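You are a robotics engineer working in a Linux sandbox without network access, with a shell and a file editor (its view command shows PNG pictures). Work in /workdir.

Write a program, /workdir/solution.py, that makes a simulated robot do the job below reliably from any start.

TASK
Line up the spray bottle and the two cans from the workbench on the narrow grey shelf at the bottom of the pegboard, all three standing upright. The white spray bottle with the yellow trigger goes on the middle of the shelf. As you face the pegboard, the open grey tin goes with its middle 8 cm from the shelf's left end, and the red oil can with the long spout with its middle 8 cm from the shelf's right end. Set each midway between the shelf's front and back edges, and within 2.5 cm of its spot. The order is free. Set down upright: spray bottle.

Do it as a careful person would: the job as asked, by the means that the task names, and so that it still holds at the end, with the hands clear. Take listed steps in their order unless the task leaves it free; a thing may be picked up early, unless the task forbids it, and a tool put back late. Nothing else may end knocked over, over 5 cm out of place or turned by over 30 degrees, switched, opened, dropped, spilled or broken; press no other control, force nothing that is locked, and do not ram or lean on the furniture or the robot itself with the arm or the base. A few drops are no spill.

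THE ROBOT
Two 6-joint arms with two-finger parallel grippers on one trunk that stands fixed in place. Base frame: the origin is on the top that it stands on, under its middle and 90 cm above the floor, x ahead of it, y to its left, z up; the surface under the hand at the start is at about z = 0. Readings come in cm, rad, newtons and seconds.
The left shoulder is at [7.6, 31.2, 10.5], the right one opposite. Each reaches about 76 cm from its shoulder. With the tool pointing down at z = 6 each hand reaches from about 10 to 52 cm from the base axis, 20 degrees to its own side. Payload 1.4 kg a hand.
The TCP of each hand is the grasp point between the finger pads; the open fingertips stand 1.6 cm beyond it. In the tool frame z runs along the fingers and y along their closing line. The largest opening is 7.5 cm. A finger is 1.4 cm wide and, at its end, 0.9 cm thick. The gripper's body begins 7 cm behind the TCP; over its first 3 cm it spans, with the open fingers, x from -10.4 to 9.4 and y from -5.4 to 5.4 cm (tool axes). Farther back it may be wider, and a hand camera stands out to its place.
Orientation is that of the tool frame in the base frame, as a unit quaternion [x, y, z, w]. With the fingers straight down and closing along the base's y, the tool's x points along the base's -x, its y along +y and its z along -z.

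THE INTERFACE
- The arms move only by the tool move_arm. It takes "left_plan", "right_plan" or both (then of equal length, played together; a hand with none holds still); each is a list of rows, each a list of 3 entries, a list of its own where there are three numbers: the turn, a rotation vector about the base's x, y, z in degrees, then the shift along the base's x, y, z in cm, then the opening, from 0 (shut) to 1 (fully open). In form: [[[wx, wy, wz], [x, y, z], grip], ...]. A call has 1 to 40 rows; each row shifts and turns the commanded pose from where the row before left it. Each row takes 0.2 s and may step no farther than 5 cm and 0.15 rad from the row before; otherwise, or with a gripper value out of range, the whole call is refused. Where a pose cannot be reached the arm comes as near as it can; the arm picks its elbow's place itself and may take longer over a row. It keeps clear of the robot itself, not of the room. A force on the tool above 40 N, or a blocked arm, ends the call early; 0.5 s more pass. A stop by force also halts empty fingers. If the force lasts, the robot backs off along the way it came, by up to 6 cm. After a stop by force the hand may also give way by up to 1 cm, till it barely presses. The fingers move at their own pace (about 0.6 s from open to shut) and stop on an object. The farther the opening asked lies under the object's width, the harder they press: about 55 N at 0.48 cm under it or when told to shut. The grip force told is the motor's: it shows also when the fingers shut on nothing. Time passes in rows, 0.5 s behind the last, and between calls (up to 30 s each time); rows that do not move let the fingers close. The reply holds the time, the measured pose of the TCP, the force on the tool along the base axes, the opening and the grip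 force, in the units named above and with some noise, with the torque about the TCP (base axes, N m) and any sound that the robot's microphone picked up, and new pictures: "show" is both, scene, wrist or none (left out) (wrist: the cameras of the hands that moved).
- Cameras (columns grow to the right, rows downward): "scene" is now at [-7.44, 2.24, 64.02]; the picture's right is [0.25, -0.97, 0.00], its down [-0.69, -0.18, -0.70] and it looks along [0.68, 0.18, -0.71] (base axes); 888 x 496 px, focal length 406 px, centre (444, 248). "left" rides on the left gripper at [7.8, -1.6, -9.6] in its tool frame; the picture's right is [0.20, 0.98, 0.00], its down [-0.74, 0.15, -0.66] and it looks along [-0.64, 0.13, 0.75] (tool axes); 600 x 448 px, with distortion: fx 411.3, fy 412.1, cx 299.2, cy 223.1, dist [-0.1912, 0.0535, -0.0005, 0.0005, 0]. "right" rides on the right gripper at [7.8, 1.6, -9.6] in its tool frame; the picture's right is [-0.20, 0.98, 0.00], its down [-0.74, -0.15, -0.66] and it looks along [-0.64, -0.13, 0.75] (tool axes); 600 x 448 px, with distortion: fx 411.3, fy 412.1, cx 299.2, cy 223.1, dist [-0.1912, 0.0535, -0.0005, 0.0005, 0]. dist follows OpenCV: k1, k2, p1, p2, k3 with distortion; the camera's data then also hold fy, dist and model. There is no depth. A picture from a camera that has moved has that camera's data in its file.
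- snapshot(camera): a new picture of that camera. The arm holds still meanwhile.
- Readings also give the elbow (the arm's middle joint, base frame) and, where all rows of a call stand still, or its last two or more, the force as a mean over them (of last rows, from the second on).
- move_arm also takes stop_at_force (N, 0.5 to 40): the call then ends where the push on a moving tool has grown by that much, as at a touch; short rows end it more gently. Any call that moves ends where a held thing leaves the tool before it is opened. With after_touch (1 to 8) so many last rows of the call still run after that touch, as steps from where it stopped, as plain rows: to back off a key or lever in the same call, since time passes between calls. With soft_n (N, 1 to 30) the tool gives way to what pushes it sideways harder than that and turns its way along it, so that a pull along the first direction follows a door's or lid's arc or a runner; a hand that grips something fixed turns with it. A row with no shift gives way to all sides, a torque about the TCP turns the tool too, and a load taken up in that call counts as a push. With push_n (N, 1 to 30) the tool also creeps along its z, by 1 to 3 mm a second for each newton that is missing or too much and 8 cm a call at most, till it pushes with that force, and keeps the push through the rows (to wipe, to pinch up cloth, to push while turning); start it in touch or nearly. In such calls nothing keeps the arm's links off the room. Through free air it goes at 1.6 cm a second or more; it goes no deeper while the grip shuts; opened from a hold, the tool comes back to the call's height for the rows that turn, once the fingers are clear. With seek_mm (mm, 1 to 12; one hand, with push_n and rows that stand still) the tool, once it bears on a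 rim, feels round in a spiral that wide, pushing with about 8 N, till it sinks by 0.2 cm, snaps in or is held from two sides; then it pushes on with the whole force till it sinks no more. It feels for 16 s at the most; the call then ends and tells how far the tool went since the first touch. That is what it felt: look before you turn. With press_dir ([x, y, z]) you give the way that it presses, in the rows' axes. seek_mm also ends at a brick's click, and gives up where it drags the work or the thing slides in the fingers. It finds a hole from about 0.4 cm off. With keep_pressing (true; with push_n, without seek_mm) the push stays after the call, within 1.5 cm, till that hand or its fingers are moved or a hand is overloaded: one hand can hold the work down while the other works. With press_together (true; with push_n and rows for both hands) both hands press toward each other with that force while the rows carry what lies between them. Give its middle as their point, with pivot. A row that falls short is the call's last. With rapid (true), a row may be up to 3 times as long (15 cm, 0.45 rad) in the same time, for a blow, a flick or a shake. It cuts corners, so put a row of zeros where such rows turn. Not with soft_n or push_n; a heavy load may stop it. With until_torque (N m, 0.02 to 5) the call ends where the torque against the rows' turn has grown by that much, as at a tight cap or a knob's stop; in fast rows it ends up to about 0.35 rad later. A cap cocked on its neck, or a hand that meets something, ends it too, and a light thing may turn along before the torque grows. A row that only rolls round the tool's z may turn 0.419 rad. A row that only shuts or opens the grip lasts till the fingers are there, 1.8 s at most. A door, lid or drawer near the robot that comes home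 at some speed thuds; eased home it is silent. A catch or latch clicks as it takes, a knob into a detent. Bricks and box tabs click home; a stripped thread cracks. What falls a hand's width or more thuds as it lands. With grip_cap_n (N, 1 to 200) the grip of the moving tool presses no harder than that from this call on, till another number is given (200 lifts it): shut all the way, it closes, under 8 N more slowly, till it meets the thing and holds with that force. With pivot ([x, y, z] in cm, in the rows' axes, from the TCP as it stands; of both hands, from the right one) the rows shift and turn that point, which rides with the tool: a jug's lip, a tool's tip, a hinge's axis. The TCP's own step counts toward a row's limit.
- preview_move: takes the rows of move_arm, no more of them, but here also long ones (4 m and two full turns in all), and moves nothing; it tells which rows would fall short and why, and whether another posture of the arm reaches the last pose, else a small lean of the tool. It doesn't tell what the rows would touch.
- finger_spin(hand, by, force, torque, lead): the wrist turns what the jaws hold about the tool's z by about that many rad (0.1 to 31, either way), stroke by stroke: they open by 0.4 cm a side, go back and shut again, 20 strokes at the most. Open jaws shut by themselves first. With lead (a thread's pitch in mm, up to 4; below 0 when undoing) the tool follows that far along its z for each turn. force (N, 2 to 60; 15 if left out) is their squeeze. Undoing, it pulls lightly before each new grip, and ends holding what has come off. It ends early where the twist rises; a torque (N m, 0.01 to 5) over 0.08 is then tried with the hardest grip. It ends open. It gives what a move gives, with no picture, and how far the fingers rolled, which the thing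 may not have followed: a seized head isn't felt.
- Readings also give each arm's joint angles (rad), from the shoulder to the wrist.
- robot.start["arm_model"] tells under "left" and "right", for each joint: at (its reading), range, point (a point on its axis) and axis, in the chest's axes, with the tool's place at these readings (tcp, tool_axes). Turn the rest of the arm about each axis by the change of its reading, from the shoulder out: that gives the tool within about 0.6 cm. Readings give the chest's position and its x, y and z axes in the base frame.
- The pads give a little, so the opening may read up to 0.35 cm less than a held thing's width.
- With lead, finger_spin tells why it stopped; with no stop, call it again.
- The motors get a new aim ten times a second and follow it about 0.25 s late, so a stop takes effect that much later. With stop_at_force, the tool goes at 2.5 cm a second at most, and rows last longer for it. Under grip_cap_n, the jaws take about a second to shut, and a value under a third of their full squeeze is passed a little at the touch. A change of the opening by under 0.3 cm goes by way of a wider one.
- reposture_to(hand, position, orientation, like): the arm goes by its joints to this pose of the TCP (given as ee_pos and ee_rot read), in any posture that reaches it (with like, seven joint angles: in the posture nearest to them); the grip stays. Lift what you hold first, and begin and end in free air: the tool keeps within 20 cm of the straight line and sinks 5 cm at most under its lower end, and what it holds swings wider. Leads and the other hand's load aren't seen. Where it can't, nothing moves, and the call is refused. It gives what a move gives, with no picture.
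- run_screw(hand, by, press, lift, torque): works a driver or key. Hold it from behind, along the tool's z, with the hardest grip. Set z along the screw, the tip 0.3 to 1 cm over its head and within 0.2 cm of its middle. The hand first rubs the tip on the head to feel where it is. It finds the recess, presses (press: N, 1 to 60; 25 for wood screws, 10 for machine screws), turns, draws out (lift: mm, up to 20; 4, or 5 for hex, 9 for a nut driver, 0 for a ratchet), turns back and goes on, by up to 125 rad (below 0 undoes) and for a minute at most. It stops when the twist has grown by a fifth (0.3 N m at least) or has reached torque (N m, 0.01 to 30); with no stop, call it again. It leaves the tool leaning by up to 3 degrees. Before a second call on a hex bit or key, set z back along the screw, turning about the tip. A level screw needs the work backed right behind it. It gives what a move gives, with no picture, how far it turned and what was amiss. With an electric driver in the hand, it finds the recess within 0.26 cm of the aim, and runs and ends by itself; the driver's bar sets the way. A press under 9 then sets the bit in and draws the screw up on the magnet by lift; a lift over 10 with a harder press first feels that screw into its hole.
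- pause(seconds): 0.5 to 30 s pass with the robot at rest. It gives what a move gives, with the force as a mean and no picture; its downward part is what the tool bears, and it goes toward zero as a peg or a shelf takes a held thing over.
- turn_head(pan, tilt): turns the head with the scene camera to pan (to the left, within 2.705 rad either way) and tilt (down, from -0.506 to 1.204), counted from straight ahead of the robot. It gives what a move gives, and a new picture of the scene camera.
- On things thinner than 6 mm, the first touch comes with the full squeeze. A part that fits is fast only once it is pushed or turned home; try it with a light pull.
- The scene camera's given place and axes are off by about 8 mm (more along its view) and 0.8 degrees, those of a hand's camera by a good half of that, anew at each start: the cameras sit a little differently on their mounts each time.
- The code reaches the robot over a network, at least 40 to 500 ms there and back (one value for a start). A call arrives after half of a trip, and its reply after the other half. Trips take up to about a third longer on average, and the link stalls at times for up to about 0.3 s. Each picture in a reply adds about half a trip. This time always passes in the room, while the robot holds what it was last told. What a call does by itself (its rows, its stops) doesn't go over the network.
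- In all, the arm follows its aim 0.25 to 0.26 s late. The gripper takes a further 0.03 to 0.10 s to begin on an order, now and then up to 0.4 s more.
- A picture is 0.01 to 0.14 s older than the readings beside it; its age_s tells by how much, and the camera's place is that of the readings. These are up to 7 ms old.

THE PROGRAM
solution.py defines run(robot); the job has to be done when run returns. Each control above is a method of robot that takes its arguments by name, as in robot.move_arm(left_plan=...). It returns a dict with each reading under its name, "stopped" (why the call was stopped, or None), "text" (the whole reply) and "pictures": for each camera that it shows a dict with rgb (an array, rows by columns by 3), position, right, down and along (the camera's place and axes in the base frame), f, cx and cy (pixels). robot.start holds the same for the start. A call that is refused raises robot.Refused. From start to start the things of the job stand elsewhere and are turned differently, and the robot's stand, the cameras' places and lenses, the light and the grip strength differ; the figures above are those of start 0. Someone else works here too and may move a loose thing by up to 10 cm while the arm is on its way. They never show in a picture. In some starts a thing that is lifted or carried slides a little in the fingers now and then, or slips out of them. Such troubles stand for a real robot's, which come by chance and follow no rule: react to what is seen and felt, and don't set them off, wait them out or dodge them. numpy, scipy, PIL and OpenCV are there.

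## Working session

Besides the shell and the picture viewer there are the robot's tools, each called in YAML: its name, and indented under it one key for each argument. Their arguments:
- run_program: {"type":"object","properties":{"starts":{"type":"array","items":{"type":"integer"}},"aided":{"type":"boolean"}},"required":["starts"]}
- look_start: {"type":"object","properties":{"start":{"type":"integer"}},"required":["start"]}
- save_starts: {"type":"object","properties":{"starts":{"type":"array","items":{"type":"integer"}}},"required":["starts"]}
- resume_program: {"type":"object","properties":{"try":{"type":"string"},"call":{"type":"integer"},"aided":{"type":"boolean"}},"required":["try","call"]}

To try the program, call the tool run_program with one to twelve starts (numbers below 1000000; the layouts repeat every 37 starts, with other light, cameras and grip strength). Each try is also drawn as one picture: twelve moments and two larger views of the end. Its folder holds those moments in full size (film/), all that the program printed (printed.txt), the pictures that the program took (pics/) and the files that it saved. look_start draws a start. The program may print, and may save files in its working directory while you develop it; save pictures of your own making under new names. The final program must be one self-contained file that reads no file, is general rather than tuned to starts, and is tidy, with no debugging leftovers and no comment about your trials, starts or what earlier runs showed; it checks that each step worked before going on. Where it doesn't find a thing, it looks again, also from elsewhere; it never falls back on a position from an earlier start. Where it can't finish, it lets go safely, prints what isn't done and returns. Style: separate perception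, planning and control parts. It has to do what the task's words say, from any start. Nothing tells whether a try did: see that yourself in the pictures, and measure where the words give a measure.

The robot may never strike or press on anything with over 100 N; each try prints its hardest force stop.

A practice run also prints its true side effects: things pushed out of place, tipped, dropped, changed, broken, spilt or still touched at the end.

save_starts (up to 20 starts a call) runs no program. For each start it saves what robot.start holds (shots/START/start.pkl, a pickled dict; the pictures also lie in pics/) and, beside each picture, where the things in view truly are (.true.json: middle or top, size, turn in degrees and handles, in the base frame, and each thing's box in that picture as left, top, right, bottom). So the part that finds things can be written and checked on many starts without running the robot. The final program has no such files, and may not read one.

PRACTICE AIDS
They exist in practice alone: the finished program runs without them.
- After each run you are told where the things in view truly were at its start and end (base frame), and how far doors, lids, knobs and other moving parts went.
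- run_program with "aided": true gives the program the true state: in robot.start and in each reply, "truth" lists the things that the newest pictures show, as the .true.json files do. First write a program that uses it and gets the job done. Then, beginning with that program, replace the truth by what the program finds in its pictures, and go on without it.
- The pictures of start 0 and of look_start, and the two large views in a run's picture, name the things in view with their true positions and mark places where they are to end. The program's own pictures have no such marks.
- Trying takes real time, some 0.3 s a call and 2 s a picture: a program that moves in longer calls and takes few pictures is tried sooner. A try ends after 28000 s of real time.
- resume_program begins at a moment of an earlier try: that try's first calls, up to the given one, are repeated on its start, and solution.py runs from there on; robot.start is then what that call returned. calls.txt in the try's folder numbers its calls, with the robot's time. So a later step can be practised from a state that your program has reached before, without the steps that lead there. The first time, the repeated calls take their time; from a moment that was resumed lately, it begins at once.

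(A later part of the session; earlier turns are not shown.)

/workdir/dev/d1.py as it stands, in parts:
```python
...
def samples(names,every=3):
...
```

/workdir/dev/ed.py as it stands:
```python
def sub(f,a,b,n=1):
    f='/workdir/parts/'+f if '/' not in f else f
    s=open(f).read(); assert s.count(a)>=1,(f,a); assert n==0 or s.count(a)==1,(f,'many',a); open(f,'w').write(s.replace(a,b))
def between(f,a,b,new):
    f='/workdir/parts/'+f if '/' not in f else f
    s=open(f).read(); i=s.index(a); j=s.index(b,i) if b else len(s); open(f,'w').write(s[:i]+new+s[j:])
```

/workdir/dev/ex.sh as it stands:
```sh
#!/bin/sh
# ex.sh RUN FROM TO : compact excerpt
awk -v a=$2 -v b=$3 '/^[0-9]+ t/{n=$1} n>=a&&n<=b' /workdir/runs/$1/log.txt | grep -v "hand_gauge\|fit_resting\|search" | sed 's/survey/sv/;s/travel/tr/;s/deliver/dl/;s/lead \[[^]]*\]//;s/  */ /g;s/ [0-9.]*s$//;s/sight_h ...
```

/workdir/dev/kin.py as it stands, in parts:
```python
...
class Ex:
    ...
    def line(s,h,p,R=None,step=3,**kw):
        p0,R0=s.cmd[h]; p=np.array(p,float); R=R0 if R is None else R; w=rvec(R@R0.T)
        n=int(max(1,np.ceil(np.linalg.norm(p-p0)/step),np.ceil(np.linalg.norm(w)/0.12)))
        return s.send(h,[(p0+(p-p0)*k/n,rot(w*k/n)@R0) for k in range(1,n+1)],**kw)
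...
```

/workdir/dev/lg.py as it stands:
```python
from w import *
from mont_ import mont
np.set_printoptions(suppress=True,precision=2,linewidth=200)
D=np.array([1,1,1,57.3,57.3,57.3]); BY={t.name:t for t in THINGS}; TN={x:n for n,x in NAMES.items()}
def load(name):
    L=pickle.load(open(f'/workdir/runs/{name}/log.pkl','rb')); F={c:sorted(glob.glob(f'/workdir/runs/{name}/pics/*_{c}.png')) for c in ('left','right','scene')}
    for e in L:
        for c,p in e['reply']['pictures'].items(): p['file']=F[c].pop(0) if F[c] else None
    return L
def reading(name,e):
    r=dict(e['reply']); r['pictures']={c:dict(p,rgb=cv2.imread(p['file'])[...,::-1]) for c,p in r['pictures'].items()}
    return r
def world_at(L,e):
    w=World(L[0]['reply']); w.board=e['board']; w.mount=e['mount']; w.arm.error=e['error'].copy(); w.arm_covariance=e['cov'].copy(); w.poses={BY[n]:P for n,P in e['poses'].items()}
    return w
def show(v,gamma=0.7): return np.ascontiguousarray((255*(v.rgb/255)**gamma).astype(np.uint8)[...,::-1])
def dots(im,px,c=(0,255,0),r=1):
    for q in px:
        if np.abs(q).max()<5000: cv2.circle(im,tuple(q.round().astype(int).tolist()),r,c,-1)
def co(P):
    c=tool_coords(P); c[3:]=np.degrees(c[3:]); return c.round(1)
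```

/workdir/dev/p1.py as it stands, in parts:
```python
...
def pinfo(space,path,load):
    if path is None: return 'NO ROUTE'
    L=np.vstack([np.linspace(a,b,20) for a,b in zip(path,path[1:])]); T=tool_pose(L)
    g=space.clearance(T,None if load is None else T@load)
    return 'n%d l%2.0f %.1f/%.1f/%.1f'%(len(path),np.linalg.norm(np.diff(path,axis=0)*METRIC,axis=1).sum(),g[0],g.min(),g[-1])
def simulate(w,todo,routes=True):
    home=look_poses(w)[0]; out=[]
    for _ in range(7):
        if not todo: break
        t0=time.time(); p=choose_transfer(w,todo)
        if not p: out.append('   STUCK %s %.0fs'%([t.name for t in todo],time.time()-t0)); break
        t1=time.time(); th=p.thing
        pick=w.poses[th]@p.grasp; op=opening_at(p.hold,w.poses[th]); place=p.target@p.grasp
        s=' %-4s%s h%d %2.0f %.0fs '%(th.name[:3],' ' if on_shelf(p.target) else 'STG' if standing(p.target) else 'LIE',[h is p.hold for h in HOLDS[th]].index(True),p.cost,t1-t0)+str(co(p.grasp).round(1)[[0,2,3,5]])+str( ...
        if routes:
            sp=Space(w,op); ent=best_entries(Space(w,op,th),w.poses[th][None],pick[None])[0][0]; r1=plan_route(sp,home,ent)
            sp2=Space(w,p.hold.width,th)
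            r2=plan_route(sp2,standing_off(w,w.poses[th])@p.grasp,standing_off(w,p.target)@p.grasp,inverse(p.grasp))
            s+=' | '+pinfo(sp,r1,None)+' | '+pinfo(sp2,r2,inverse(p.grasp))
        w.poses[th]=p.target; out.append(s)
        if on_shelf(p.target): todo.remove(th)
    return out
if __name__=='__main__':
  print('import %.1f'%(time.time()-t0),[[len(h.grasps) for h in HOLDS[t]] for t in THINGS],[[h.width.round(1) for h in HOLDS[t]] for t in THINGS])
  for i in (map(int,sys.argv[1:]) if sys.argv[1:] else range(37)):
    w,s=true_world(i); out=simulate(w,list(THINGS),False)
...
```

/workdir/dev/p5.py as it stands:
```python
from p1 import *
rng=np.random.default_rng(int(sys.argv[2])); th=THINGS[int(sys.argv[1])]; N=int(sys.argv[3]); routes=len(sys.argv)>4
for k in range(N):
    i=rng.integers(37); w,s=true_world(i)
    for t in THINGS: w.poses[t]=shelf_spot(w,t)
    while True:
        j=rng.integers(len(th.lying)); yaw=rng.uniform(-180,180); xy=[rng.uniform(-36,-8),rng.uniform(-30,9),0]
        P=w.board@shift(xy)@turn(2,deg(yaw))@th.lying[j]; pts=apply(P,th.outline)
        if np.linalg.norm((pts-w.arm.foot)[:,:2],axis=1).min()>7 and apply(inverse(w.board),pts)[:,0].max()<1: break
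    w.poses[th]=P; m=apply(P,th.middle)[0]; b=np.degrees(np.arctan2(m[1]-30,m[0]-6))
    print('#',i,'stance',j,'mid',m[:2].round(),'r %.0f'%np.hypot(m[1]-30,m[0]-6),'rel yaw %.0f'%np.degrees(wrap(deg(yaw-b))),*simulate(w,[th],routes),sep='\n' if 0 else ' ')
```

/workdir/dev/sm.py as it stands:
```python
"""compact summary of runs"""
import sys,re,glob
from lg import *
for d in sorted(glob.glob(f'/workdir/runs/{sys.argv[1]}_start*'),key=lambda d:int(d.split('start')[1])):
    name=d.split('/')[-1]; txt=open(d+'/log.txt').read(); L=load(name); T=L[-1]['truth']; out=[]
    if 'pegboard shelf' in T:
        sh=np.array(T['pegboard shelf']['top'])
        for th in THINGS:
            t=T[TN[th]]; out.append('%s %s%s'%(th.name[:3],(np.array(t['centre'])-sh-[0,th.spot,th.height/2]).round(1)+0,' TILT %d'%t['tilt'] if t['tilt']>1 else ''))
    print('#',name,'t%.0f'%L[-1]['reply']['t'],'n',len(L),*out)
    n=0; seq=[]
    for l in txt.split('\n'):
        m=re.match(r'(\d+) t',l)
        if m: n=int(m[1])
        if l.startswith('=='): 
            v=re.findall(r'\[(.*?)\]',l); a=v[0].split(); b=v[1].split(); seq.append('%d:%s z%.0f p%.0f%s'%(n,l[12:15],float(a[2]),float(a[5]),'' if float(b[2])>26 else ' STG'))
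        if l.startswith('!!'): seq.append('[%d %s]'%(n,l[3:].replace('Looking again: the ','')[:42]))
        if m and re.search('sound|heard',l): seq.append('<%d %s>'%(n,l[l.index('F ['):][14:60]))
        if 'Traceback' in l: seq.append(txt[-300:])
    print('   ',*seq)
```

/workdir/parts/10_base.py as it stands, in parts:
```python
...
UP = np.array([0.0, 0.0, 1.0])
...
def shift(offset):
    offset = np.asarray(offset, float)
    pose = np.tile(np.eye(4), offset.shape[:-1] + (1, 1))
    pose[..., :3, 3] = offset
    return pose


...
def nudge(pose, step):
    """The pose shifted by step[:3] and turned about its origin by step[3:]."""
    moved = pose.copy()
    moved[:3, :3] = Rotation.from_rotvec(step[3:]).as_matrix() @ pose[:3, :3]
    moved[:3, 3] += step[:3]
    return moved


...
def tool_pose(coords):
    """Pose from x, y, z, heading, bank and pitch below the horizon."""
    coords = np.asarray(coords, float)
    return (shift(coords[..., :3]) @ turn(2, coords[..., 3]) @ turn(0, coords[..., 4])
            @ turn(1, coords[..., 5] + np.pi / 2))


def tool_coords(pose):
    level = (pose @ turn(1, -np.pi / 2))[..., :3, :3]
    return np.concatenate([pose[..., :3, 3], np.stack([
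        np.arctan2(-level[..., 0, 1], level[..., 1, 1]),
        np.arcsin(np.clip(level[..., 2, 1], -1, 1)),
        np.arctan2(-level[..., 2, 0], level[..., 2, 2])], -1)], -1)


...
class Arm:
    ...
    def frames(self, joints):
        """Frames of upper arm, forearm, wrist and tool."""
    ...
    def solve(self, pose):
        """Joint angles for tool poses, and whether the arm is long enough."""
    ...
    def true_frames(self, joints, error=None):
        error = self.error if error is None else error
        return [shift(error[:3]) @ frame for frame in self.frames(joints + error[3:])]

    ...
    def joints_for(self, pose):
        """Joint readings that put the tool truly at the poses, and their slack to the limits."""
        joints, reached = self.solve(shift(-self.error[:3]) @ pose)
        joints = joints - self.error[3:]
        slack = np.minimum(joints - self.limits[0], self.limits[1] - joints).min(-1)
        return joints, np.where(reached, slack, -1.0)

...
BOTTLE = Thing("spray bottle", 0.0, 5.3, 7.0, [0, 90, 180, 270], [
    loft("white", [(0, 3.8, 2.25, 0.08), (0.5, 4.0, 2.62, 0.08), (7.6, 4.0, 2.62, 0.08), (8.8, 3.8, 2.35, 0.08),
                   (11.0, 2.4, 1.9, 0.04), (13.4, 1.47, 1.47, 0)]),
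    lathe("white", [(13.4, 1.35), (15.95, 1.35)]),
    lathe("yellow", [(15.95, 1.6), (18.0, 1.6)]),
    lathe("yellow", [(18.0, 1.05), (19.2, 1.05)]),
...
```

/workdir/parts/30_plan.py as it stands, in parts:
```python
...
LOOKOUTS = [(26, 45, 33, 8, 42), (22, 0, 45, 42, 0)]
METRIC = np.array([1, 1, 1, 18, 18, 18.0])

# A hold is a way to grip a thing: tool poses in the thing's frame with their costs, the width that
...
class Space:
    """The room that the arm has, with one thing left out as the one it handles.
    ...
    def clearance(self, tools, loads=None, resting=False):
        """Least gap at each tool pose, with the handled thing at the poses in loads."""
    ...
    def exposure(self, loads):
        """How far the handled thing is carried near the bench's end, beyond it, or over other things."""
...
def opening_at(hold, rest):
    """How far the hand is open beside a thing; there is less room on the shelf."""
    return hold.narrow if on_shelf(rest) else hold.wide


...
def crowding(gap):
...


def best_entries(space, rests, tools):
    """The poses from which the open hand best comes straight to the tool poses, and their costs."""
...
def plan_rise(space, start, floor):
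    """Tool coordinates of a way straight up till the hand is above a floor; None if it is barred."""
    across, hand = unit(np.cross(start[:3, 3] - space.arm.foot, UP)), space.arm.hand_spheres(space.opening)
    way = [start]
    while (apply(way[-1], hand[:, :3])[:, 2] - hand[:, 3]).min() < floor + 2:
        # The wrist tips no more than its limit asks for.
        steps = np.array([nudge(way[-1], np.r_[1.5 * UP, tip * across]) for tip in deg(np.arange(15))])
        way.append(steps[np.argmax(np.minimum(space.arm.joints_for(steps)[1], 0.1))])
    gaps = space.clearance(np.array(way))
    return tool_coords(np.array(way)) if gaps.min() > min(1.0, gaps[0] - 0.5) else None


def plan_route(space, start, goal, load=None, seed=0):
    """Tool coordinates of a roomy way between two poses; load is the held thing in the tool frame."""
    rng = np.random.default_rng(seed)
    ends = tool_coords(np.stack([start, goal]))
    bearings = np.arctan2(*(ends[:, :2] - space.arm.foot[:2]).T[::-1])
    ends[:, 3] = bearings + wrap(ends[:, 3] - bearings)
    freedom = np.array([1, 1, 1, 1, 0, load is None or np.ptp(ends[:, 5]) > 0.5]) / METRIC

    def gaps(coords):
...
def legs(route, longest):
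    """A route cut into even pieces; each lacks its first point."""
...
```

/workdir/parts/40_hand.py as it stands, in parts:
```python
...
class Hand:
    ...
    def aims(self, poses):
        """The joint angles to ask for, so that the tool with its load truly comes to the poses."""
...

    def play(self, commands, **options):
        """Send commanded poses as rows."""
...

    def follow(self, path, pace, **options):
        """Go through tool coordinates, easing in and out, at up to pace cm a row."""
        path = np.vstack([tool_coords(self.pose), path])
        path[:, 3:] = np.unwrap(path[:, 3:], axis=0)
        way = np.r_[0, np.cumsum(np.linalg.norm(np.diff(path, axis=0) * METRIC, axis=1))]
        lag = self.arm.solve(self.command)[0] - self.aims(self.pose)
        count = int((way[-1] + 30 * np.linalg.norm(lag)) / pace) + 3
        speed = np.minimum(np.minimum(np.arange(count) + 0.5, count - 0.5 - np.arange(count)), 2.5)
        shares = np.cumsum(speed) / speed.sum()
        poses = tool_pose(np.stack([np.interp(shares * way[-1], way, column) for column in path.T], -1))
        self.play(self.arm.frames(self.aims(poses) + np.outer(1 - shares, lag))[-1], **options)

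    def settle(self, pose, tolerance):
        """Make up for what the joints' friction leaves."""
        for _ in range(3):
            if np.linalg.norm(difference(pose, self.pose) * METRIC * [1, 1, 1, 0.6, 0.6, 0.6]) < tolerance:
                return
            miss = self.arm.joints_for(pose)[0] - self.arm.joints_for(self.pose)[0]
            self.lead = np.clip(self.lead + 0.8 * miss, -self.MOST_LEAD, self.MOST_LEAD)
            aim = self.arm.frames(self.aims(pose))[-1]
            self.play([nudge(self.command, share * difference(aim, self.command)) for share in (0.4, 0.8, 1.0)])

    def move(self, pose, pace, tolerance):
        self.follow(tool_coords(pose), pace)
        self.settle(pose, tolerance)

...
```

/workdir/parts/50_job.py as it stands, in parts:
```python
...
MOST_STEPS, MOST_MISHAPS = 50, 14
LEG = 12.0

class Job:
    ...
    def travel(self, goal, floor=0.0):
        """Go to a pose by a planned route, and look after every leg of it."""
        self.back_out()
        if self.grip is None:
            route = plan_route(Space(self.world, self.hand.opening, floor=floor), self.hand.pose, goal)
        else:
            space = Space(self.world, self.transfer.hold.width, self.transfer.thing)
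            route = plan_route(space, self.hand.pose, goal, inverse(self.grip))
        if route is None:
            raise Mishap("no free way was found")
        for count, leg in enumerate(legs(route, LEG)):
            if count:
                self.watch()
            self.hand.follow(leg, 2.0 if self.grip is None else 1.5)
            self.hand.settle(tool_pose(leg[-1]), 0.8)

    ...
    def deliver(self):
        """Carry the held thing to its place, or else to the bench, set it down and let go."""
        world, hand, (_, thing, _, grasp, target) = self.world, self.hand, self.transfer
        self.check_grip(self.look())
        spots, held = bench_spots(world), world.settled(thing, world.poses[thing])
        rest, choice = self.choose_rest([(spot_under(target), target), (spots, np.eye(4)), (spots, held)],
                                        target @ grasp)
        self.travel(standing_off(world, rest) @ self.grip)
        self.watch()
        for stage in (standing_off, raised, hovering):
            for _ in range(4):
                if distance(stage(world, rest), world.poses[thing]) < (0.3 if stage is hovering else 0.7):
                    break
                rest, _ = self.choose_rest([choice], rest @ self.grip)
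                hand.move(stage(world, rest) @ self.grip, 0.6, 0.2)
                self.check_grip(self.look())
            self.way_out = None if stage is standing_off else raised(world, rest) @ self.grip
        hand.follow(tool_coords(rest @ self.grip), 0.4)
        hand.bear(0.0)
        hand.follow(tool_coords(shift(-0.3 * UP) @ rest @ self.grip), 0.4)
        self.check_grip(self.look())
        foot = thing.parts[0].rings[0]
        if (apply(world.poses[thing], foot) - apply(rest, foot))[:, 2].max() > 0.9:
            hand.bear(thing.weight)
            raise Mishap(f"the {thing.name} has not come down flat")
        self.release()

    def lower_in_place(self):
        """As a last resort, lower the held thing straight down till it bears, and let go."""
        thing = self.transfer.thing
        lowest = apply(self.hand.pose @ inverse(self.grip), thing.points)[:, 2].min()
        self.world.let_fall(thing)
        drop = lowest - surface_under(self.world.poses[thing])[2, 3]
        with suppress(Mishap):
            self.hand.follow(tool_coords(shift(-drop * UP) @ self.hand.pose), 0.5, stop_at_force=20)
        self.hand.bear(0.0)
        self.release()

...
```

run_program:
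  starts: [0,17]
  aided: true

```text
start 0: the program ran to its end; ended at 239 s after 102 calls; force stops 0; side effects: none; picture: runs/018_start0/film.png
truly, at the start (base frame, cm): degreaser spray bottle middle [33.8, 23.0, 11.2], turned 5.0 degrees; pegboard shelf top [47.7, 27.0, 25.8], turned -90.0 degrees; nut tin middle [46.8, 35.2, 3.0], turned 96.0 degrees; oil can middle [33.8, -3.0, 9.4], turned -1.0 degrees; clogged sanding disc middle [25.0, -24.5, 0.1], turned -60.0 degrees; bench scale middle [42.3, -40.0, 0.9], turned -90.0 degrees; bench scale tare button middle [33.7, -45.5, 1.9], slid to -0.0 (shut 0.0, open 0.2); degreaser spray bottle trigger middle [30.7, 22.7, 18.0], turned to -0.0 degrees (shut 0.0, open 20.0); ink pad lid middle [31.6, -58.9, 0.2], turned to 180.0 degrees (shut 0.0, open 180.0)
truly, at the end (base frame, cm): degreaser spray bottle middle [31.0, 15.0, 11.2], turned 4.0 degrees; nut tin middle [46.8, 35.2, 3.0], turned 96.0 degrees; oil can middle [33.8, -3.0, 9.4], turned -1.0 degrees; clogged sanding disc middle [25.0, -24.5, 0.1], turned -60.0 degrees; degreaser spray bottle trigger middle [28.0, 14.7, 18.0], turned to -0.0 degrees (shut 0.0, open 20.0); bench scale middle [42.3, -40.0, 0.9], turned -90.0 degrees; bench scale tare button middle [33.7, -45.5, 1.9], slid to -0.0 (shut 0.0, open 0.2); spanner middle [50.8, 10.6, 57.2], turned 168.0 degrees; ink pad lid middle [31.6, -58.9, 0.2], turned to 180.0 degrees (shut 0.0, open 180.0)
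truly, parts that move: bench scale tare button slides from 0 (shut) to 2 (open) mm: -0 at the start, -0 to -0 on the way, -0 at the end; degreaser spray bottle trigger turns from 0 (shut) to 20 (open) degrees: -0 at the start, -0 to -0 on the way, -0 at the end; ink pad lid turns from 0 (shut) to 180 (open) degrees: 180 at the start, 180 to 180 on the way, 180 at the end
Looking again: the spray bottle has slid in the fingers.
Looking again: no free way was found.
Looking again: no free way was found.
Looking again: no free way was found.
Looking again: no free way was found.
Stopped: no free way was found.
Not done: the grey tin does not stand on its spot.
Not done: the spray bottle does not stand on its spot.
Not done: the oil can does not stand on its spot.

start 17: the program ran to its end; ended at 259 s after 129 calls; force stops 0; side effects: none; picture: runs/018_start17/film.png
truly, at the start (base frame, cm): degreaser spray bottle middle [36.3, 14.9, 11.2], turned 0.0 degrees; pegboard shelf top [47.7, 27.0, 25.8], turned -90.0 degrees; nut tin middle [32.1, 30.4, 3.0], turned 7.0 degrees; oil can middle [36.7, -8.8, 9.4], turned -92.0 degrees; clogged sanding disc middle [25.0, -24.5, 0.1], turned -60.0 degrees; bench scale middle [42.3, -40.0, 0.9], turned -90.0 degrees; degreaser spray bottle trigger middle [33.2, 14.9, 18.0], turned to -0.0 degrees (shut 0.0, open 20.0); ink pad lid middle [31.6, -58.9, 0.2], turned to 180.0 degrees (shut 0.0, open 180.0); blue backing pad middle [42.3, -37.0, 55.0], turned 30.0 degrees
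truly, at the end (base frame, cm): degreaser spray bottle middle [47.3, 27.0, 37.0], turned -1.0 degrees; pegboard shelf top [47.7, 27.0, 25.8], turned -90.0 degrees; nut tin middle [32.1, 30.4, 3.0], turned 7.0 degrees; oil can middle [36.7, -8.8, 9.4], turned -92.0 degrees; clogged sanding disc middle [25.0, -24.5, 0.1], turned -60.0 degrees; bench scale middle [42.3, -40.0, 0.9], turned -90.0 degrees; degreaser spray bottle trigger middle [44.2, 27.0, 43.8], turned to -0.0 degrees (shut 0.0, open 20.0); masking tape middle [50.2, 58.8, 61.8], turned 79.0 degrees
truly, parts that move: degreaser spray bottle trigger turns from 0 (shut) to 20 (open) degrees: -0 at the start, -0 to -0 on the way, -0 at the end; ink pad lid turns from 0 (shut) to 180 (open) degrees: 180 at the start, 180 to 180 on the way, 180 at the end
Looking again: a move ended early (stopped in row 9 (left hand): the held thing left the tool; the commanded pose is now the measured one).
Looking again: the spray bottle is not in the fingers.
Looking again: what is left is out of sight or out of reach.
Looking again: what is left is out of sight or out of reach.
Looking again: what is left is out of sight or out of reach.
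Looking again: what is left is out of sight or out of reach.
Not done: the grey tin does not stand on its spot.
Not done: the oil can does not stand on its spot.
```

```bash
cd /workdir/dev && python sm.py 018; ./ex.sh 018_start0 14 75; grep == ../runs/018_start17/log.txt
```

```text
# 018_start0 t239 n 103 gre [ -0.9  -7.8 -25.8] spr [-16.7 -12.  -25.7] oil [-13.9 -14.  -25.8]
    7:spr z14 p160 STG [38 spray bottle has slid in the fingers.] 63:spr z3 p56 STG [102 Looking again: no free way was found.] [102 Looking again: no free way was found.] [102 Looking again: no free way was found.] [102 Looking again: no free way was found.] [102 Stopped: no free way was found.] [102 Not done: the grey tin does not stand on i] [102 Not done: the spray bottle does not stand ] [102 Not done: the oil can does not stand on it]
# 018_start17 t258 n 130 gre [-15.6 -12.6 -25.8] spr [-0.4  0.   0.1] oil [-11.  -19.8 -25.8]
    7:spr z21 p-10 STG 46:spr z21 p-0 [67 Looking again: a move ended early (stopped] [68 spray bottle is not in the fingers.] 75:spr z21 p-0 [121 Looking again: what is left is out of sigh] [123 Looking again: what is left is out of sigh] [125 Looking again: what is left is out of sigh] [127 Looking again: what is left is out of sigh] [129 Not done: the grey tin does not stand on i] [129 Not done: the oil can does not stand on it]
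14 15 t35 advance/pick/tr rows 8 [ 26.1 37.1 10.5 90.9 -2. 112.3] w 4.42 F [-2. -1. -1.] 
16 17 t39 advance/pick/tr rows 8 [ 31.4 34.3 11.7 101.7 -0.9 135.6] w 4.42 F [0. 0. 0.] 
18 19 t43 advance/pick/tr rows 8 [ 33.8 30. 15.9 110. -0. 159.2] w 4.42 F [-1. -1. -1.] 
20  sight spr q0.80 s0.78 err [-0.91 -0.67 0.06] tilt 1.2/0 yaw -1 true [33.8, 23.0, 11.2]
21 t47 advance/pick rows 5 [ 32.8 29.5 16.1 109.1 0.8 160.5] w 4.42 F [ 2. 2. -0.] 
22 t49 advance/pick rows 7 [ 33.8 27. 15. 108.6 1. 160.2] w 4.42 F [ 1. 3. -1.] 
24  sight spr q0.78 s0.79 err [-0.98 -0.7 0.09] tilt 1.5/0 yaw -1 true [33.8, 23.0, 11.2]
25 t54 advance/pick rows 7 [ 34.5 24. 14.3 108.9 1.2 161.3] w 4.42 F [ 1. 3. -1.] 
27  sight spr q0.77 s0.65 err [-0.97 -0.67 -0.01] tilt 1.7/0 yaw -1 true [33.7, 22.8, 11.2]
28 t58 advance/pick rows 2 [ 34.7 24.1 14.5 108.7 1.7 162. ] w 2.82 F [-0. 1. 3.] 
29  H spr q0.65 s0.68 err [-0.9 -0.66 -0.12] tilt 1.9/1 yaw 0 true [33.8, 22.8, 11.3] ng1 grip [ 0. 0.1 0.4 -0.5 0.4 -0.4]
30 t62 advance/pick rows 11 [ 34.7 24.1 16.5 108.2 1.9 161.1] w 2.82 F [ 0. 1. -7.] 
32  H spr q0.74 s0.66 err [-0.9 -0.59 0.07] tilt 1.9/1 yaw 0 true [33.7, 22.7, 13.6] ng1 grip [ 0. 0.1 0.4 -0.5 0.4 -0.4]
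33 t70 advance/dl/tr rows 10 [ 31.9 21.2 20. 111.1 -0.3 138.5] w 2.79 F [-1. 0. -8.] 
34  H spr q0.75 s0.67 err [-0.54 -0.68 0.04] tilt 17.1/18 yaw -0 true [30.3, 21.1, 16.5] ng1 grip [ 0. -0. 0.6 4.2 1.4 -0.1]
35 t75 advance/dl/tr rows 10 [ 30.8 19.7 18.5 93.9 -3.9 113.5] w 2.79 F [ 2. 1. -3.] 
36  H spr q0.76 s0.68 err [-0.48 -0.76 -0.13] tilt 41.0/42 yaw -0 true [29.4, 21.3, 15.6] ng1 grip [ 0. -0. 0.6 5.4 1.2 -0. ]
37 t80 advance/dl/tr rows 10 [29.4 17.9 15.9 73.2 -7. 93.5] w 2.79 F [ 1. -0. -5.] 
38  H spr q0.71 s0.69 err [-0.51 -0.91 -0.17] tilt 54.4/55 yaw 0 true [29.1, 20.6, 13.6] ng1 grip [ 0. -0.2 0.7 12.1 2.8 -0.2]
!! Looking again: the spray bottle has slid in the fingers.
39  H spr q0.74 s0.67 err [-0.51 -0.91 -0.17] tilt 54.4/55 yaw 0 true [29.1, 20.6, 13.6] ng1 grip [ 0. -0.2 0.7 12.1 2.8 -0.2]
40 t87 advance/dl/tr rows 11 [27.7 15.2 14.9 46.9 -9.6 77.6] w 2.78 F [ 1. -0. -4.] 
41  H spr q0.70 s0.73 err [-0.51 -0.98 -0.04] tilt 65.6/66 yaw 1 true [28.9, 17.8, 13.1] ng1 grip [ 0. -0.3 0.8 16.6 3.7 -0.6]
42 t92 advance/dl/tr rows 11 [ 23.5 11.6 11. 24.3 -12. 62. ] w 2.78 F [ 1. -0. -5.] 
44  H spr q0.55 s0.74 err [-0.67 -1.03 -0.06] tilt 80.0/81 yaw 1 true [26.6, 13.6, 10.4] ng1 grip [ 0. -0.4 0.8 18.7 4.1 -0.8]
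45 t99 advance/dl/tr rows 11 [ 26.2 7.9 5. 1.3 -14.8 59.7] w 2.78 F [ 1. -1. -2.] 
46  H spr q0.71 s0.73 err [-0.81 -0.92 0.1 ] tilt 82.0/82 yaw 0 true [29.5, 8.4, 4.0] ng1 grip [ 0. -0.4 0.8 18. 3.9 -0.9]
47 t103 advance/dl rows 7 [ 25.8 8. 4.3 0.8 -13.6 55.2] w 2.77 F [ 2. -1. -4.] 
49  H spr q0.66 s0.73 err [-0.85 -1. 0.16] tilt 86.9/87 yaw 0 true [29.2, 8.6, 3.8] ng1 grip [ 0. -0.4 0.8 18. 3.9 -0.9]
50 t108 advance/dl rows 5 [ 25.9 7.9 3.8 1. -14. 54.4] w 2.77 F [-0. 0. -4.] 
51 t111 advance/dl rows 9 [ 25.8 7.9 3.2 0.6 -13.6 54.5] w 2.77 F [ 0. 2. -3.] 
52  H spr q0.66 s0.73 err [-1.02 -0.96 0.06] tilt 89.0/90 yaw 0 true [29.3, 8.5, 2.7] ng1 grip [ 0. -0.3 0.8 16.1 3.2 -1.1]
53 t114 advance/dl/_release/release rows 2 [ 25.8 7.8 3.3 0.7 -13.8 54.5] w 4.39 F [ 2. -2. -0.] 
54 t117 advance/dl/_release/back_out rows 11 [ 22.3 8.9 7.8 0.4 -13.6 54.6] w 4.39 F [ 1. -1. -2.] 
55 t121 advance/sv/rise rows 19 [ 22.3 8.8 27.2 0.4 -13.6 54.7] w 4.39 F [-0. 2. -4.] 
56 t124 advance/sv/tr rows 8 [ 24.2 18.7 30. 2.3 -10.3 46.1] w 4.39 F [1. 0. 1.] 
57 58 t128 advance/sv/tr rows 8 [24.5 29. 31.1 10.5 -7.2 44.6] w 4.39 F [-0. -2. -2.] 
59 60 t132 advance/sv/tr rows 8 [24.2 39.6 30. 16.6 -3.7 44.4] w 4.39 F [ 2. -2. -2.] 
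61 62 t136 advance/sv/tr rows 8 [24.4 48.3 32.9 28.4 -0. 42.1] w 4.39 F [ 0. -2. -4.] 
63 == transfer spray bottle cost 175 [27.5 8.8 2.9 -0.5 0.3 55.8] -> [ 33. 16.6 14. 90. 0. 150. ]
64 t158 advance/pick rows 2 [24.4 48.4 32.9 28.2 -0.1 42. ] w 4.39 F [ 0. -0. -1.] 
65 t161 advance/pick/tr rows 9 [24.3 38.5 26.6 20.8 0. 45.7] w 4.39 F [-1. 1. 3.] 
66 67 t165 advance/pick/tr rows 9 [24.2 28.6 20.3 13.6 0.2 49. ] w 4.39 F [0. 3. 2.] 
68 69 t169 advance/pick/tr rows 9 [24.1 18.7 14.1 6.2 0.6 52.5] w 4.39 F [1. 0. 1.] 
70 71 t174 advance/pick/tr rows 9 [24.1 9. 7.7 -0.4 0.9 55.7] w 4.39 F [-0. -2. 1.] 
72  sight spr q0.83 s0.78 err [ 0.05 -0.3 0.25] tilt 94.6/95 yaw 0 true [29.0, 8.8, 2.2]
73 t178 advance/pick rows 4 [24. 8.9 7.7 -0.7 -1.5 55.4] w 4.39 F [ 1. -2. 0.] 
75 t181 advance/pick rows 6 [25.8 8.8 5.6 -0.8 -2.3 55.2] w 4.39 F [-1. -1. 2.] 
== transfer spray bottle cost inf [ 35.9  15.7  21.    0.2   0.  -10. ] -> [ 40.2   3.9   2.6 105.   90.   35. ]
== transfer spray bottle cost 46 [37.9 19.9 21.  10.1  0.  -0. ] -> [46.4 27.8 46.8  0.2  0.  -0. ]
== transfer spray bottle cost 46 [37.1 19.6 21.  11.5  0.  -0. ] -> [46.4 27.8 46.8  0.2  0.  -0. ]
```

View /workdir/runs/018_start0/film.png

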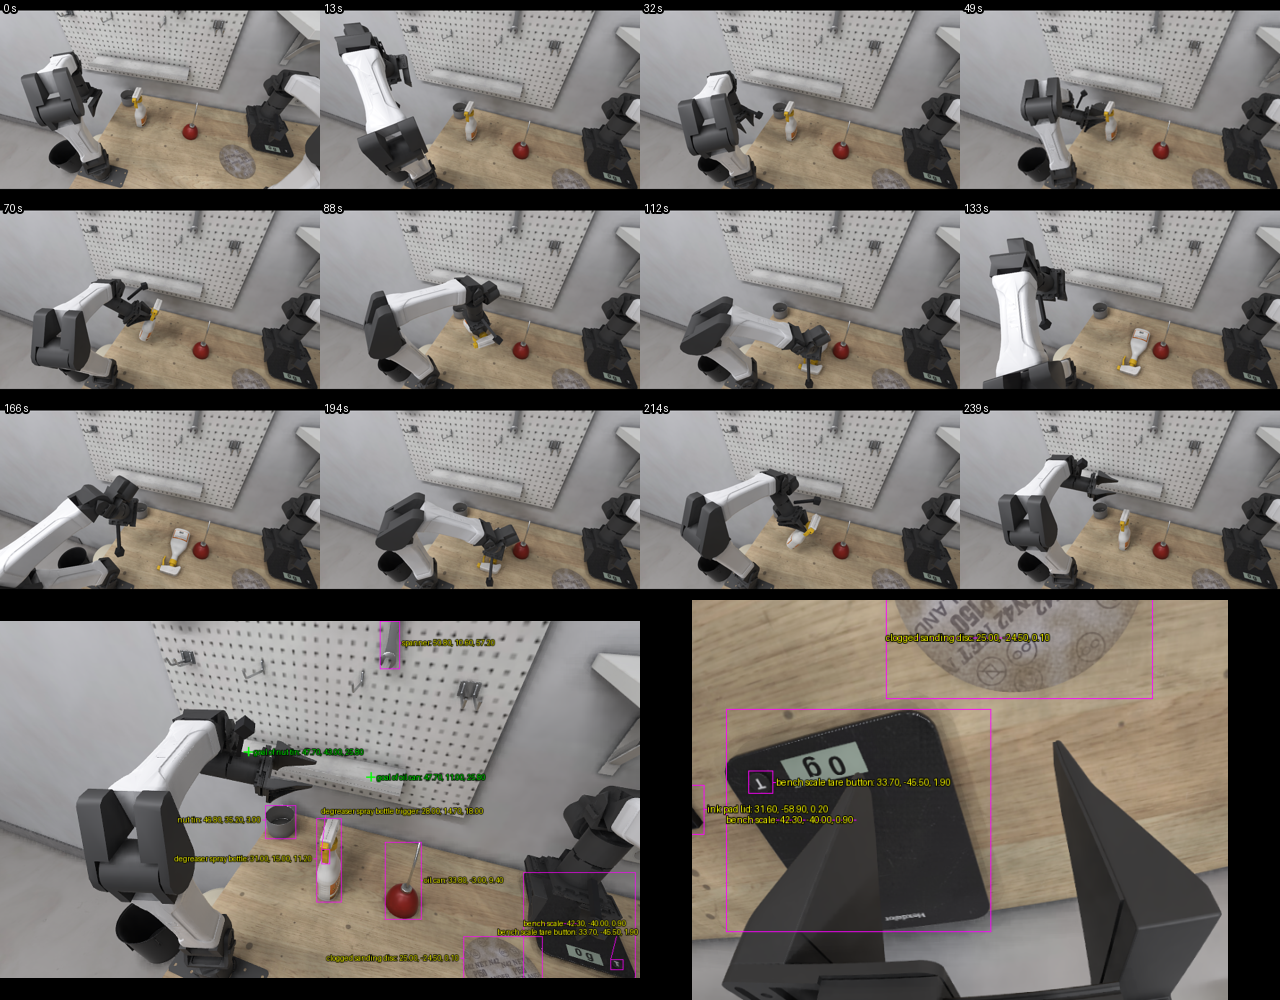

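```bash
cd /workdir/dev && cat > /tmp/e.py <<'EOF'
from ed import *
f='30_plan.py'
sub(f,'''METRIC = np.array([1, 1, 1, 18, 18, 18.0])
''','''METRIC = np.array([1, 1, 1, 18, 18, 18.0])          # cm of way that each tool coordinate is worth
JOINT_METRIC = np.array([35, 40, 35, 25, 22, 18.0])  # the same for each joint
ROUTE_STEP = 1.2
''')
sub(f,'"""Tool coordinates of a way straight up till','"""Tool poses on a way straight up till')
sub(f,'return tool_coords(np.array(way)) if gaps','return way if gaps')
between(f,'def plan_route(',None,'''def line(a, b):
    return np.linspace(a, b, int(np.linalg.norm(b - a) / ROUTE_STEP) + 2)


def cheapest_path(ends, samples, count, weights):
    """The best way between two points by way of some of the samples.  An edge is checked once it is wanted."""
    weight = weights(samples)
    good = np.flatnonzero(np.isfinite(weight))[:count]
    nodes, weight = np.vstack([ends, samples[good]]), np.r_[weights(ends), weight[good]]
    length = np.linalg.norm(nodes[:, None] - nodes, axis=-1)
    near = length <= np.sort(length, axis=1)[:, min(24, len(nodes) - 1), None]
    near[0, 1] = True
    a, b = np.nonzero(np.triu(near | near.T, 1))
    cost = length[a, b] * np.minimum(weight[a], weight[b]) + 1.0
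    edge = {pair: k for k, pair in enumerate(zip(a, b))}
    checked = set()
    for _ in range(150):
        total, previous = dijkstra(csr_matrix((cost, (a, b)), length.shape), False, 1, True)
        if not np.isfinite(total[0]):
            return None
        path = [0]
        while path[-1] != 1:
            path.append(previous[path[-1]])
        fresh = {edge[min(pair), max(pair)] for pair in zip(path, path[1:])} - checked
        if not fresh:
            return nodes[path]
        lines = [line(nodes[a[k]], nodes[b[k]]) for k in fresh]
        for k, values in zip(fresh, np.split(weights(np.vstack(lines)), np.cumsum(list(map(len, lines))))):
            cost[k] = (length[a[k], b[k]] + 1e-6) * values.mean() + 1.0
        checked |= fresh
    return None


def find_path(ends, freedom, weights):
    """A way of little weight between two points, which strays from the line only in the free coordinates."""
    rng = np.random.default_rng(0)

    def scatter(path, count, spreads):
        share = np.clip(rng.uniform(-0.2, 1.2, count), 0, 1) * (len(path) - 1)
        base = np.stack([np.interp(share, np.arange(len(path)), column) for column in path.T], -1)
        return base + rng.choice(spreads, (count, 1)) * rng.normal(size=base.shape) * freedom

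    if weights(np.linspace(*ends, 60)).mean() < 1.3:
        return ends
    for count in (250, 600):
        path = cheapest_path(ends, scatter(ends, 6 * count, (2.0, 5.0, 9.0, 14.0)), count, weights)
        if path is not None:
            smoother = cheapest_path(ends, np.vstack([path[1:-1], scatter(path, 150, (0.0, 1.0, 2.5))]), 80, weights)
            return path if smoother is None else smoother
    return None


def plan_route(space, start, goal, load=None):
    """Tool poses on a roomy way between two poses; load is the held thing in the tool frame.

    The way is sought in tool coordinates, which keep a load level, and failing that in joint angles.
    """
    arm, ends = space.arm, np.stack([start, goal])
    least = min(1.2, space.clearance(ends, None if load is None else ends @ load).min() - 0.3)

    def weights(tools):
        gap = space.clearance(tools, None if load is None else tools @ load)
        weight = crowding(np.maximum(gap, 1.0)) * (1 + 2 * np.maximum(0, 1 - gap))
        if load is not None:
            weight = weight + space.exposure(tools @ load)
        return np.where(gap > least, weight, np.inf)

    coords = tool_coords(ends)
    pitch_is_free = load is None or np.ptp(coords[:, 5]) > 0.5
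    charts = [(coords * METRIC, [1, 1, 1, 1, 0, pitch_is_free], lambda points: tool_pose(points / METRIC)),
              (arm.joints_for(ends)[0] * JOINT_METRIC, 1, lambda points: arm.true_frames(points / JOINT_METRIC)[-1])]
    for points, freedom, poses in charts:
        path = find_path(points, freedom, lambda points: weights(poses(points)))
        if path is not None:
            return poses(np.vstack([line(a, b)[1:] for a, b in zip(path, path[1:])]))
    return None
''')
f='40_hand.py'
between(f,'    def follow(','    def settle(','''    def follow(self, route, pace, **options):
        """Go through tool poses, easing in and out, at up to pace cm a row."""
        route = np.array([self.pose, *route])
        steps = np.array(list(map(difference, route[1:], route)))
        way = np.r_[0, np.cumsum(np.linalg.norm(steps * METRIC, axis=1) + 1e-6)]
        lag = self.arm.solve(self.command)[0] - self.aims(self.pose)
        count = int((way[-1] + 30 * np.linalg.norm(lag)) / pace) + 3
        speed = np.minimum(np.minimum(np.arange(count) + 0.5, count - 0.5 - np.arange(count)), 2.5)
        shares = np.cumsum(speed) / speed.sum()
        stops = np.interp(shares * way[-1], way, np.arange(len(way)))
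        begun = np.minimum(stops.astype(int), len(steps) - 1)
        poses = np.array([nudge(route[k], (stop - k) * steps[k]) for k, stop in zip(begun, stops)])
        self.play(self.arm.frames(self.aims(poses) + np.outer(1 - shares, lag))[-1], **options)

''')
sub(f,'self.follow(tool_coords(pose), pace)','self.follow([pose], pace)')
f='50_job.py'
sub(f,'''        for count, leg in enumerate(legs(route, LEG)):''','''        for count, leg in enumerate(np.array_split(route, len(route) // LEG_STEPS + 1)):''')
sub(f,'self.hand.settle(tool_pose(leg[-1]), 0.8)','self.hand.settle(leg[-1], 0.8)')
sub(f,'hand.follow(tool_coords(rest @ self.grip), 0.4)','hand.follow([rest @ self.grip], 0.4)')
sub(f,'hand.follow(tool_coords(shift(-0.3 * UP) @ rest @ self.grip), 0.4)','hand.follow([shift(-0.3 * UP) @ rest @ self.grip], 0.4)')
sub(f,'self.hand.follow(tool_coords(shift(-drop * UP) @ self.hand.pose), 0.5,','self.hand.follow([shift(-drop * UP) @ self.hand.pose], 0.5,')
sub(f,'LEG = 12.0','LEG_STEPS = 11')
sub('/workdir/dev/p1.py',"""    L=np.vstack([np.linspace(a,b,20) for a,b in zip(path,path[1:])]); T=tool_pose(L)
""","""    T=path
""")
sub('/workdir/dev/p1.py',"return 'n%d l%2.0f %.1f/%.1f/%.1f'%(len(path),np.linalg.norm(np.diff(path,axis=0)*METRIC,axis=1).sum(),g[0],g.min(),g[-1])","return 'n%d %.1f'%(len(path),g.min())")
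sub('/workdir/dev/p1.py',"""        w.poses[th]=p.target; out.append(s)
""","""        w.poses[th]=p.target
        if routes:
            op=opening_at(p.hold,p.target); cur=best_entries(Space(w,op,th),p.target[None],place[None])[0][0]; up=plan_rise(Space(w,op),cur,BOTTLE.height)
            sp3=Space(w,op,floor=0 if up is None else BOTTLE.height); s+=' | '+('' if up else 'NORISE ')+pinfo(sp3,plan_route(sp3,up[-1] if up else cur,home),None)+' %.0fs'%(time.time()-t1)
        out.append(s)
""")
EOF
PYTHONPATH=. python /tmp/e.py && grep -n "tool_coords" ../parts/[45]*.py; OMP_NUM_THREADS=1 timeout 550 python p5.py 1 1 24 r | sed 's/ spr/\n      /g;s/  */ /g' | sed 's/\[[^]]*\]\[/[/' | cut -c1-130
```

```text
# 17 stance 2 mid [21. 34.] r 15 rel yaw 147 STUCK ['spray bottle'] 3s
# 9 stance 1 mid [40. 8.] r 40 rel yaw 5 STUCK ['spray bottle'] 2s
# 23 stance 2 mid [43. 28.] r 37 rel yaw -167 
 STG h1 155 1s [ 28. -74. 89.][ 44. 36. 14. -105. 0. 160.] | n36 3.3 | n89 0.9 | NORISE n70 3.0 3s 
 h0 46 0s [-0. 0. -0.][53. 37. 47. 30. 0. -0.] | n23 2.9 | n35 1.7 | n34 2.6 1s
# 30 stance 1 mid [25. 20.] r 22 rel yaw 132 
 STG h1 174 1s [-76. -0. 60.][ 32. 17. 14. 90. 0. 150.] | n41 3.1 | n74 2.5 | NORISE n57 2.8 1s 
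 h0 46 0s [-0. 0. 10.][47. 32. 47. -0. 0. 10.] | n38 2.5 | n31 2.9 | n32 2.4 1s
# 36 stance 0 mid [22. 12.] r 24 rel yaw 12 
 h0 31 0s [-35. 0. 80.][ 47. 32. 40. -0. 0. -10.] | n42 3.8 | n45 2.8 | n26 3.4 0s
# 0 stance 3 mid [30. 35.] r 25 rel yaw -91 
 h1 116 0s [-79. 15. 80.][ 47. 27. 40. 0. 0. -10.] | n39 3.6 | n67 3.2 | n28 3.8 1s
# 27 stance 3 mid [32. 13.] r 31 rel yaw 115 
 STG h1 184 1s [-99. 15. 70.][ 31. 4. 14. -165. 0. 160.] | n49 3.1 | n42 2.5 | NORISE n91 2.3 1s 
 h0 42 0s [-60. 0. 10.][47. 32. 47. -0. 0. 10.] | n43 2.2 | n41 2.9 | n32 2.4 1s
# 26 stance 0 mid [31. 17.] r 29 rel yaw -163 
 STG h1 183 1s [-11. -75. 80.][ 31. 6. 14. -165. 0. 170.] | n46 1.3 | n94 1.8 | NORISE n99 1.8 3s 
 h0 43 0s [-60. 0. -0.][47. 42. 47. 15. 0. -0.] | n44 2.4 | n48 2.8 | n28 2.2 1s
# 15 stance 2 mid [39. 43.] r 35 rel yaw 78 
 h0 60 0s [ 98. -20. 65.][ 52. 37. 40. 10. 0. -20.] | n29 3.4 | n50 2.4 | n28 3.3 1s
# 15 stance 0 mid [35. 9.] r 35 rel yaw 46 
 h0 34 0s [10. 0. 80.][ 52. 37. 40. -0. 0. -10.] | n41 3.5 | n51 2.8 | n27 3.6 1s
# 16 stance 2 mid [38. 7.] r 40 rel yaw 162 
 STG h1 159 1s [-71. 74. 89.][ 33. -1. 14. -165. 0. 160.] | n60 3.3 | n49 1.7 | n103 3.1 1s 
 h0 48 0s [-90. 0. -0.][52. 27. 47. -0. 0. -0.] | n50 2.8 | n46 2.9 | n37 2.4 1s
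# 12 stance 3 mid [36. 36.] r 31 rel yaw -9 
 LIE h1 307 2s [ 3. -0. 60.][ 35. 14. 3. -60. -0. 60.] | n27 2.8 | n32 2.5 | n38 3.9 1s 
 h1 99 0s [-60. -0. 80.][ 52. 37. 40. -0. 0. -10.] | n45 3.5 | n51 3.0 | n27 4.1 0s
# 2 stance 0 mid [41. 28.] r 35 rel yaw 119 
 STG h0 200 1s [115. 0. 120.][ 40. 15. 21. -30. 0. 30.] | n44 2.9 | n62 2.2 | n31 4.5 1s 
 h0 42 0s [-30. 0. -0.][52. 27. 47. -0. 0. -0.] | n40 3.1 | n30 2.9 | n37 2.4 1s
# 32 stance 0 mid [27. 0.] r 37 rel yaw 164 
 STG h0 235 1s [-71. -0. 45.][ 29. -5. 21. -180. 0. 135.] | n51 1.8 | n66 2.5 | n81 3.2 3s 
 h0 59 0s [-0. 0. -0.][52. 27. 47. -0. 0. -0.] | n47 3.0 | n41 2.9 | n37 2.4 1s
# 8 stance 3 mid [41. 10.] r 40 rel yaw 159 STUCK ['spray bottle'] 2s
# 22 stance 1 mid [35. 25.] r 29 rel yaw -168 
 STG h1 168 1s [ 3. -0. 60.][ 38. 32. 14. 120. 0. 150.] | n30 3.1 | n62 0.9 | n67 4.0 1s 
 h0 47 0s [30. 0. -0.][47. 27. 47. -0. 0. -0.] | n34 2.8 | n36 1.6 | n34 2.4 1s
# 15 stance 3 mid [28. 32.] r 22 rel yaw -84 
 h1 105 0s [-79. -0. 90.][52. 37. 40. -0. 0. -0.] | n42 3.5 | n47 2.9 | n26 4.5 0s
# 31 stance 3 mid [26. 26.] r 20 rel yaw 179 STUCK ['spray bottle'] 2s
# 12 stance 3 mid [38. 8.] r 39 rel yaw 7 
 h1 97 0s [-28. -0. 80.][ 52. 37. 40. -0. 0. -10.] | n47 3.0 | n56 2.9 | n27 4.1 1s
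# 18 stance 2 mid [45. 32.] r 39 rel yaw 149 
 STG h1 160 1s [-47. 74. 79.][ 37. 24. 14. 105. 0. 150.] | n47 2.7 | n73 1.5 | NORISE n56 3.3 1s 
 h0 49 0s [-0. 0. -0.][53. 27. 47. 30. 0. -0.] | n31 3.0 | n29 2.6 | n38 2.6 2s
# 2 stance 2 mid [43. 5.] r 45 rel yaw -58 
 h0 44 0s [-90. 20. 70.][ 52. 27. 40. -25. 0. -15.] | n54 3.5 | n57 1.9 | n32 4.1 1s
# 32 stance 3 mid [45. 3.] r 47 rel yaw -123 
 STG h1 174 1s [23. 0. 60.][ 36. 7. 14. -150. 0. 150.] | n47 3.2 | n72 1.8 | n83 3.2 1s 
 h0 44 0s [-60. 0. -0.][52. 27. 47. -0. 0. -0.] | n41 2.5 | n37 2.9 | n37 2.4 1s
# 5 stance 1 mid [41. -1.] r 47 rel yaw -24 
 LIE h1 324 3s [-66. 0. 70.][ 31. -1. 3. -60. 0. 70.] | n65 1.0 | n16 2.1 | n46 3.2 1s 
 h1 97 0s [-60. 0. 80.][ 52. 22. 40. -0. 0. -10.] | n51 3.8 | n48 2.9 | n33 4.0 0s
# 20 stance 1 mid [29. 13.] r 28 rel yaw -142 
 STG h1 169 1s [ 2. -0. 60.][ 33. 16. 14. 90. 0. 150.] | n37 3.1 | n47 2.5 | NORISE n56 3.8 1s 
 h0 46 0s [-0. 0. -0.][52. 27. 47. -0. 0. -0.] | n42 2.7 | n29 2.9 | n37 2.4 1s
```

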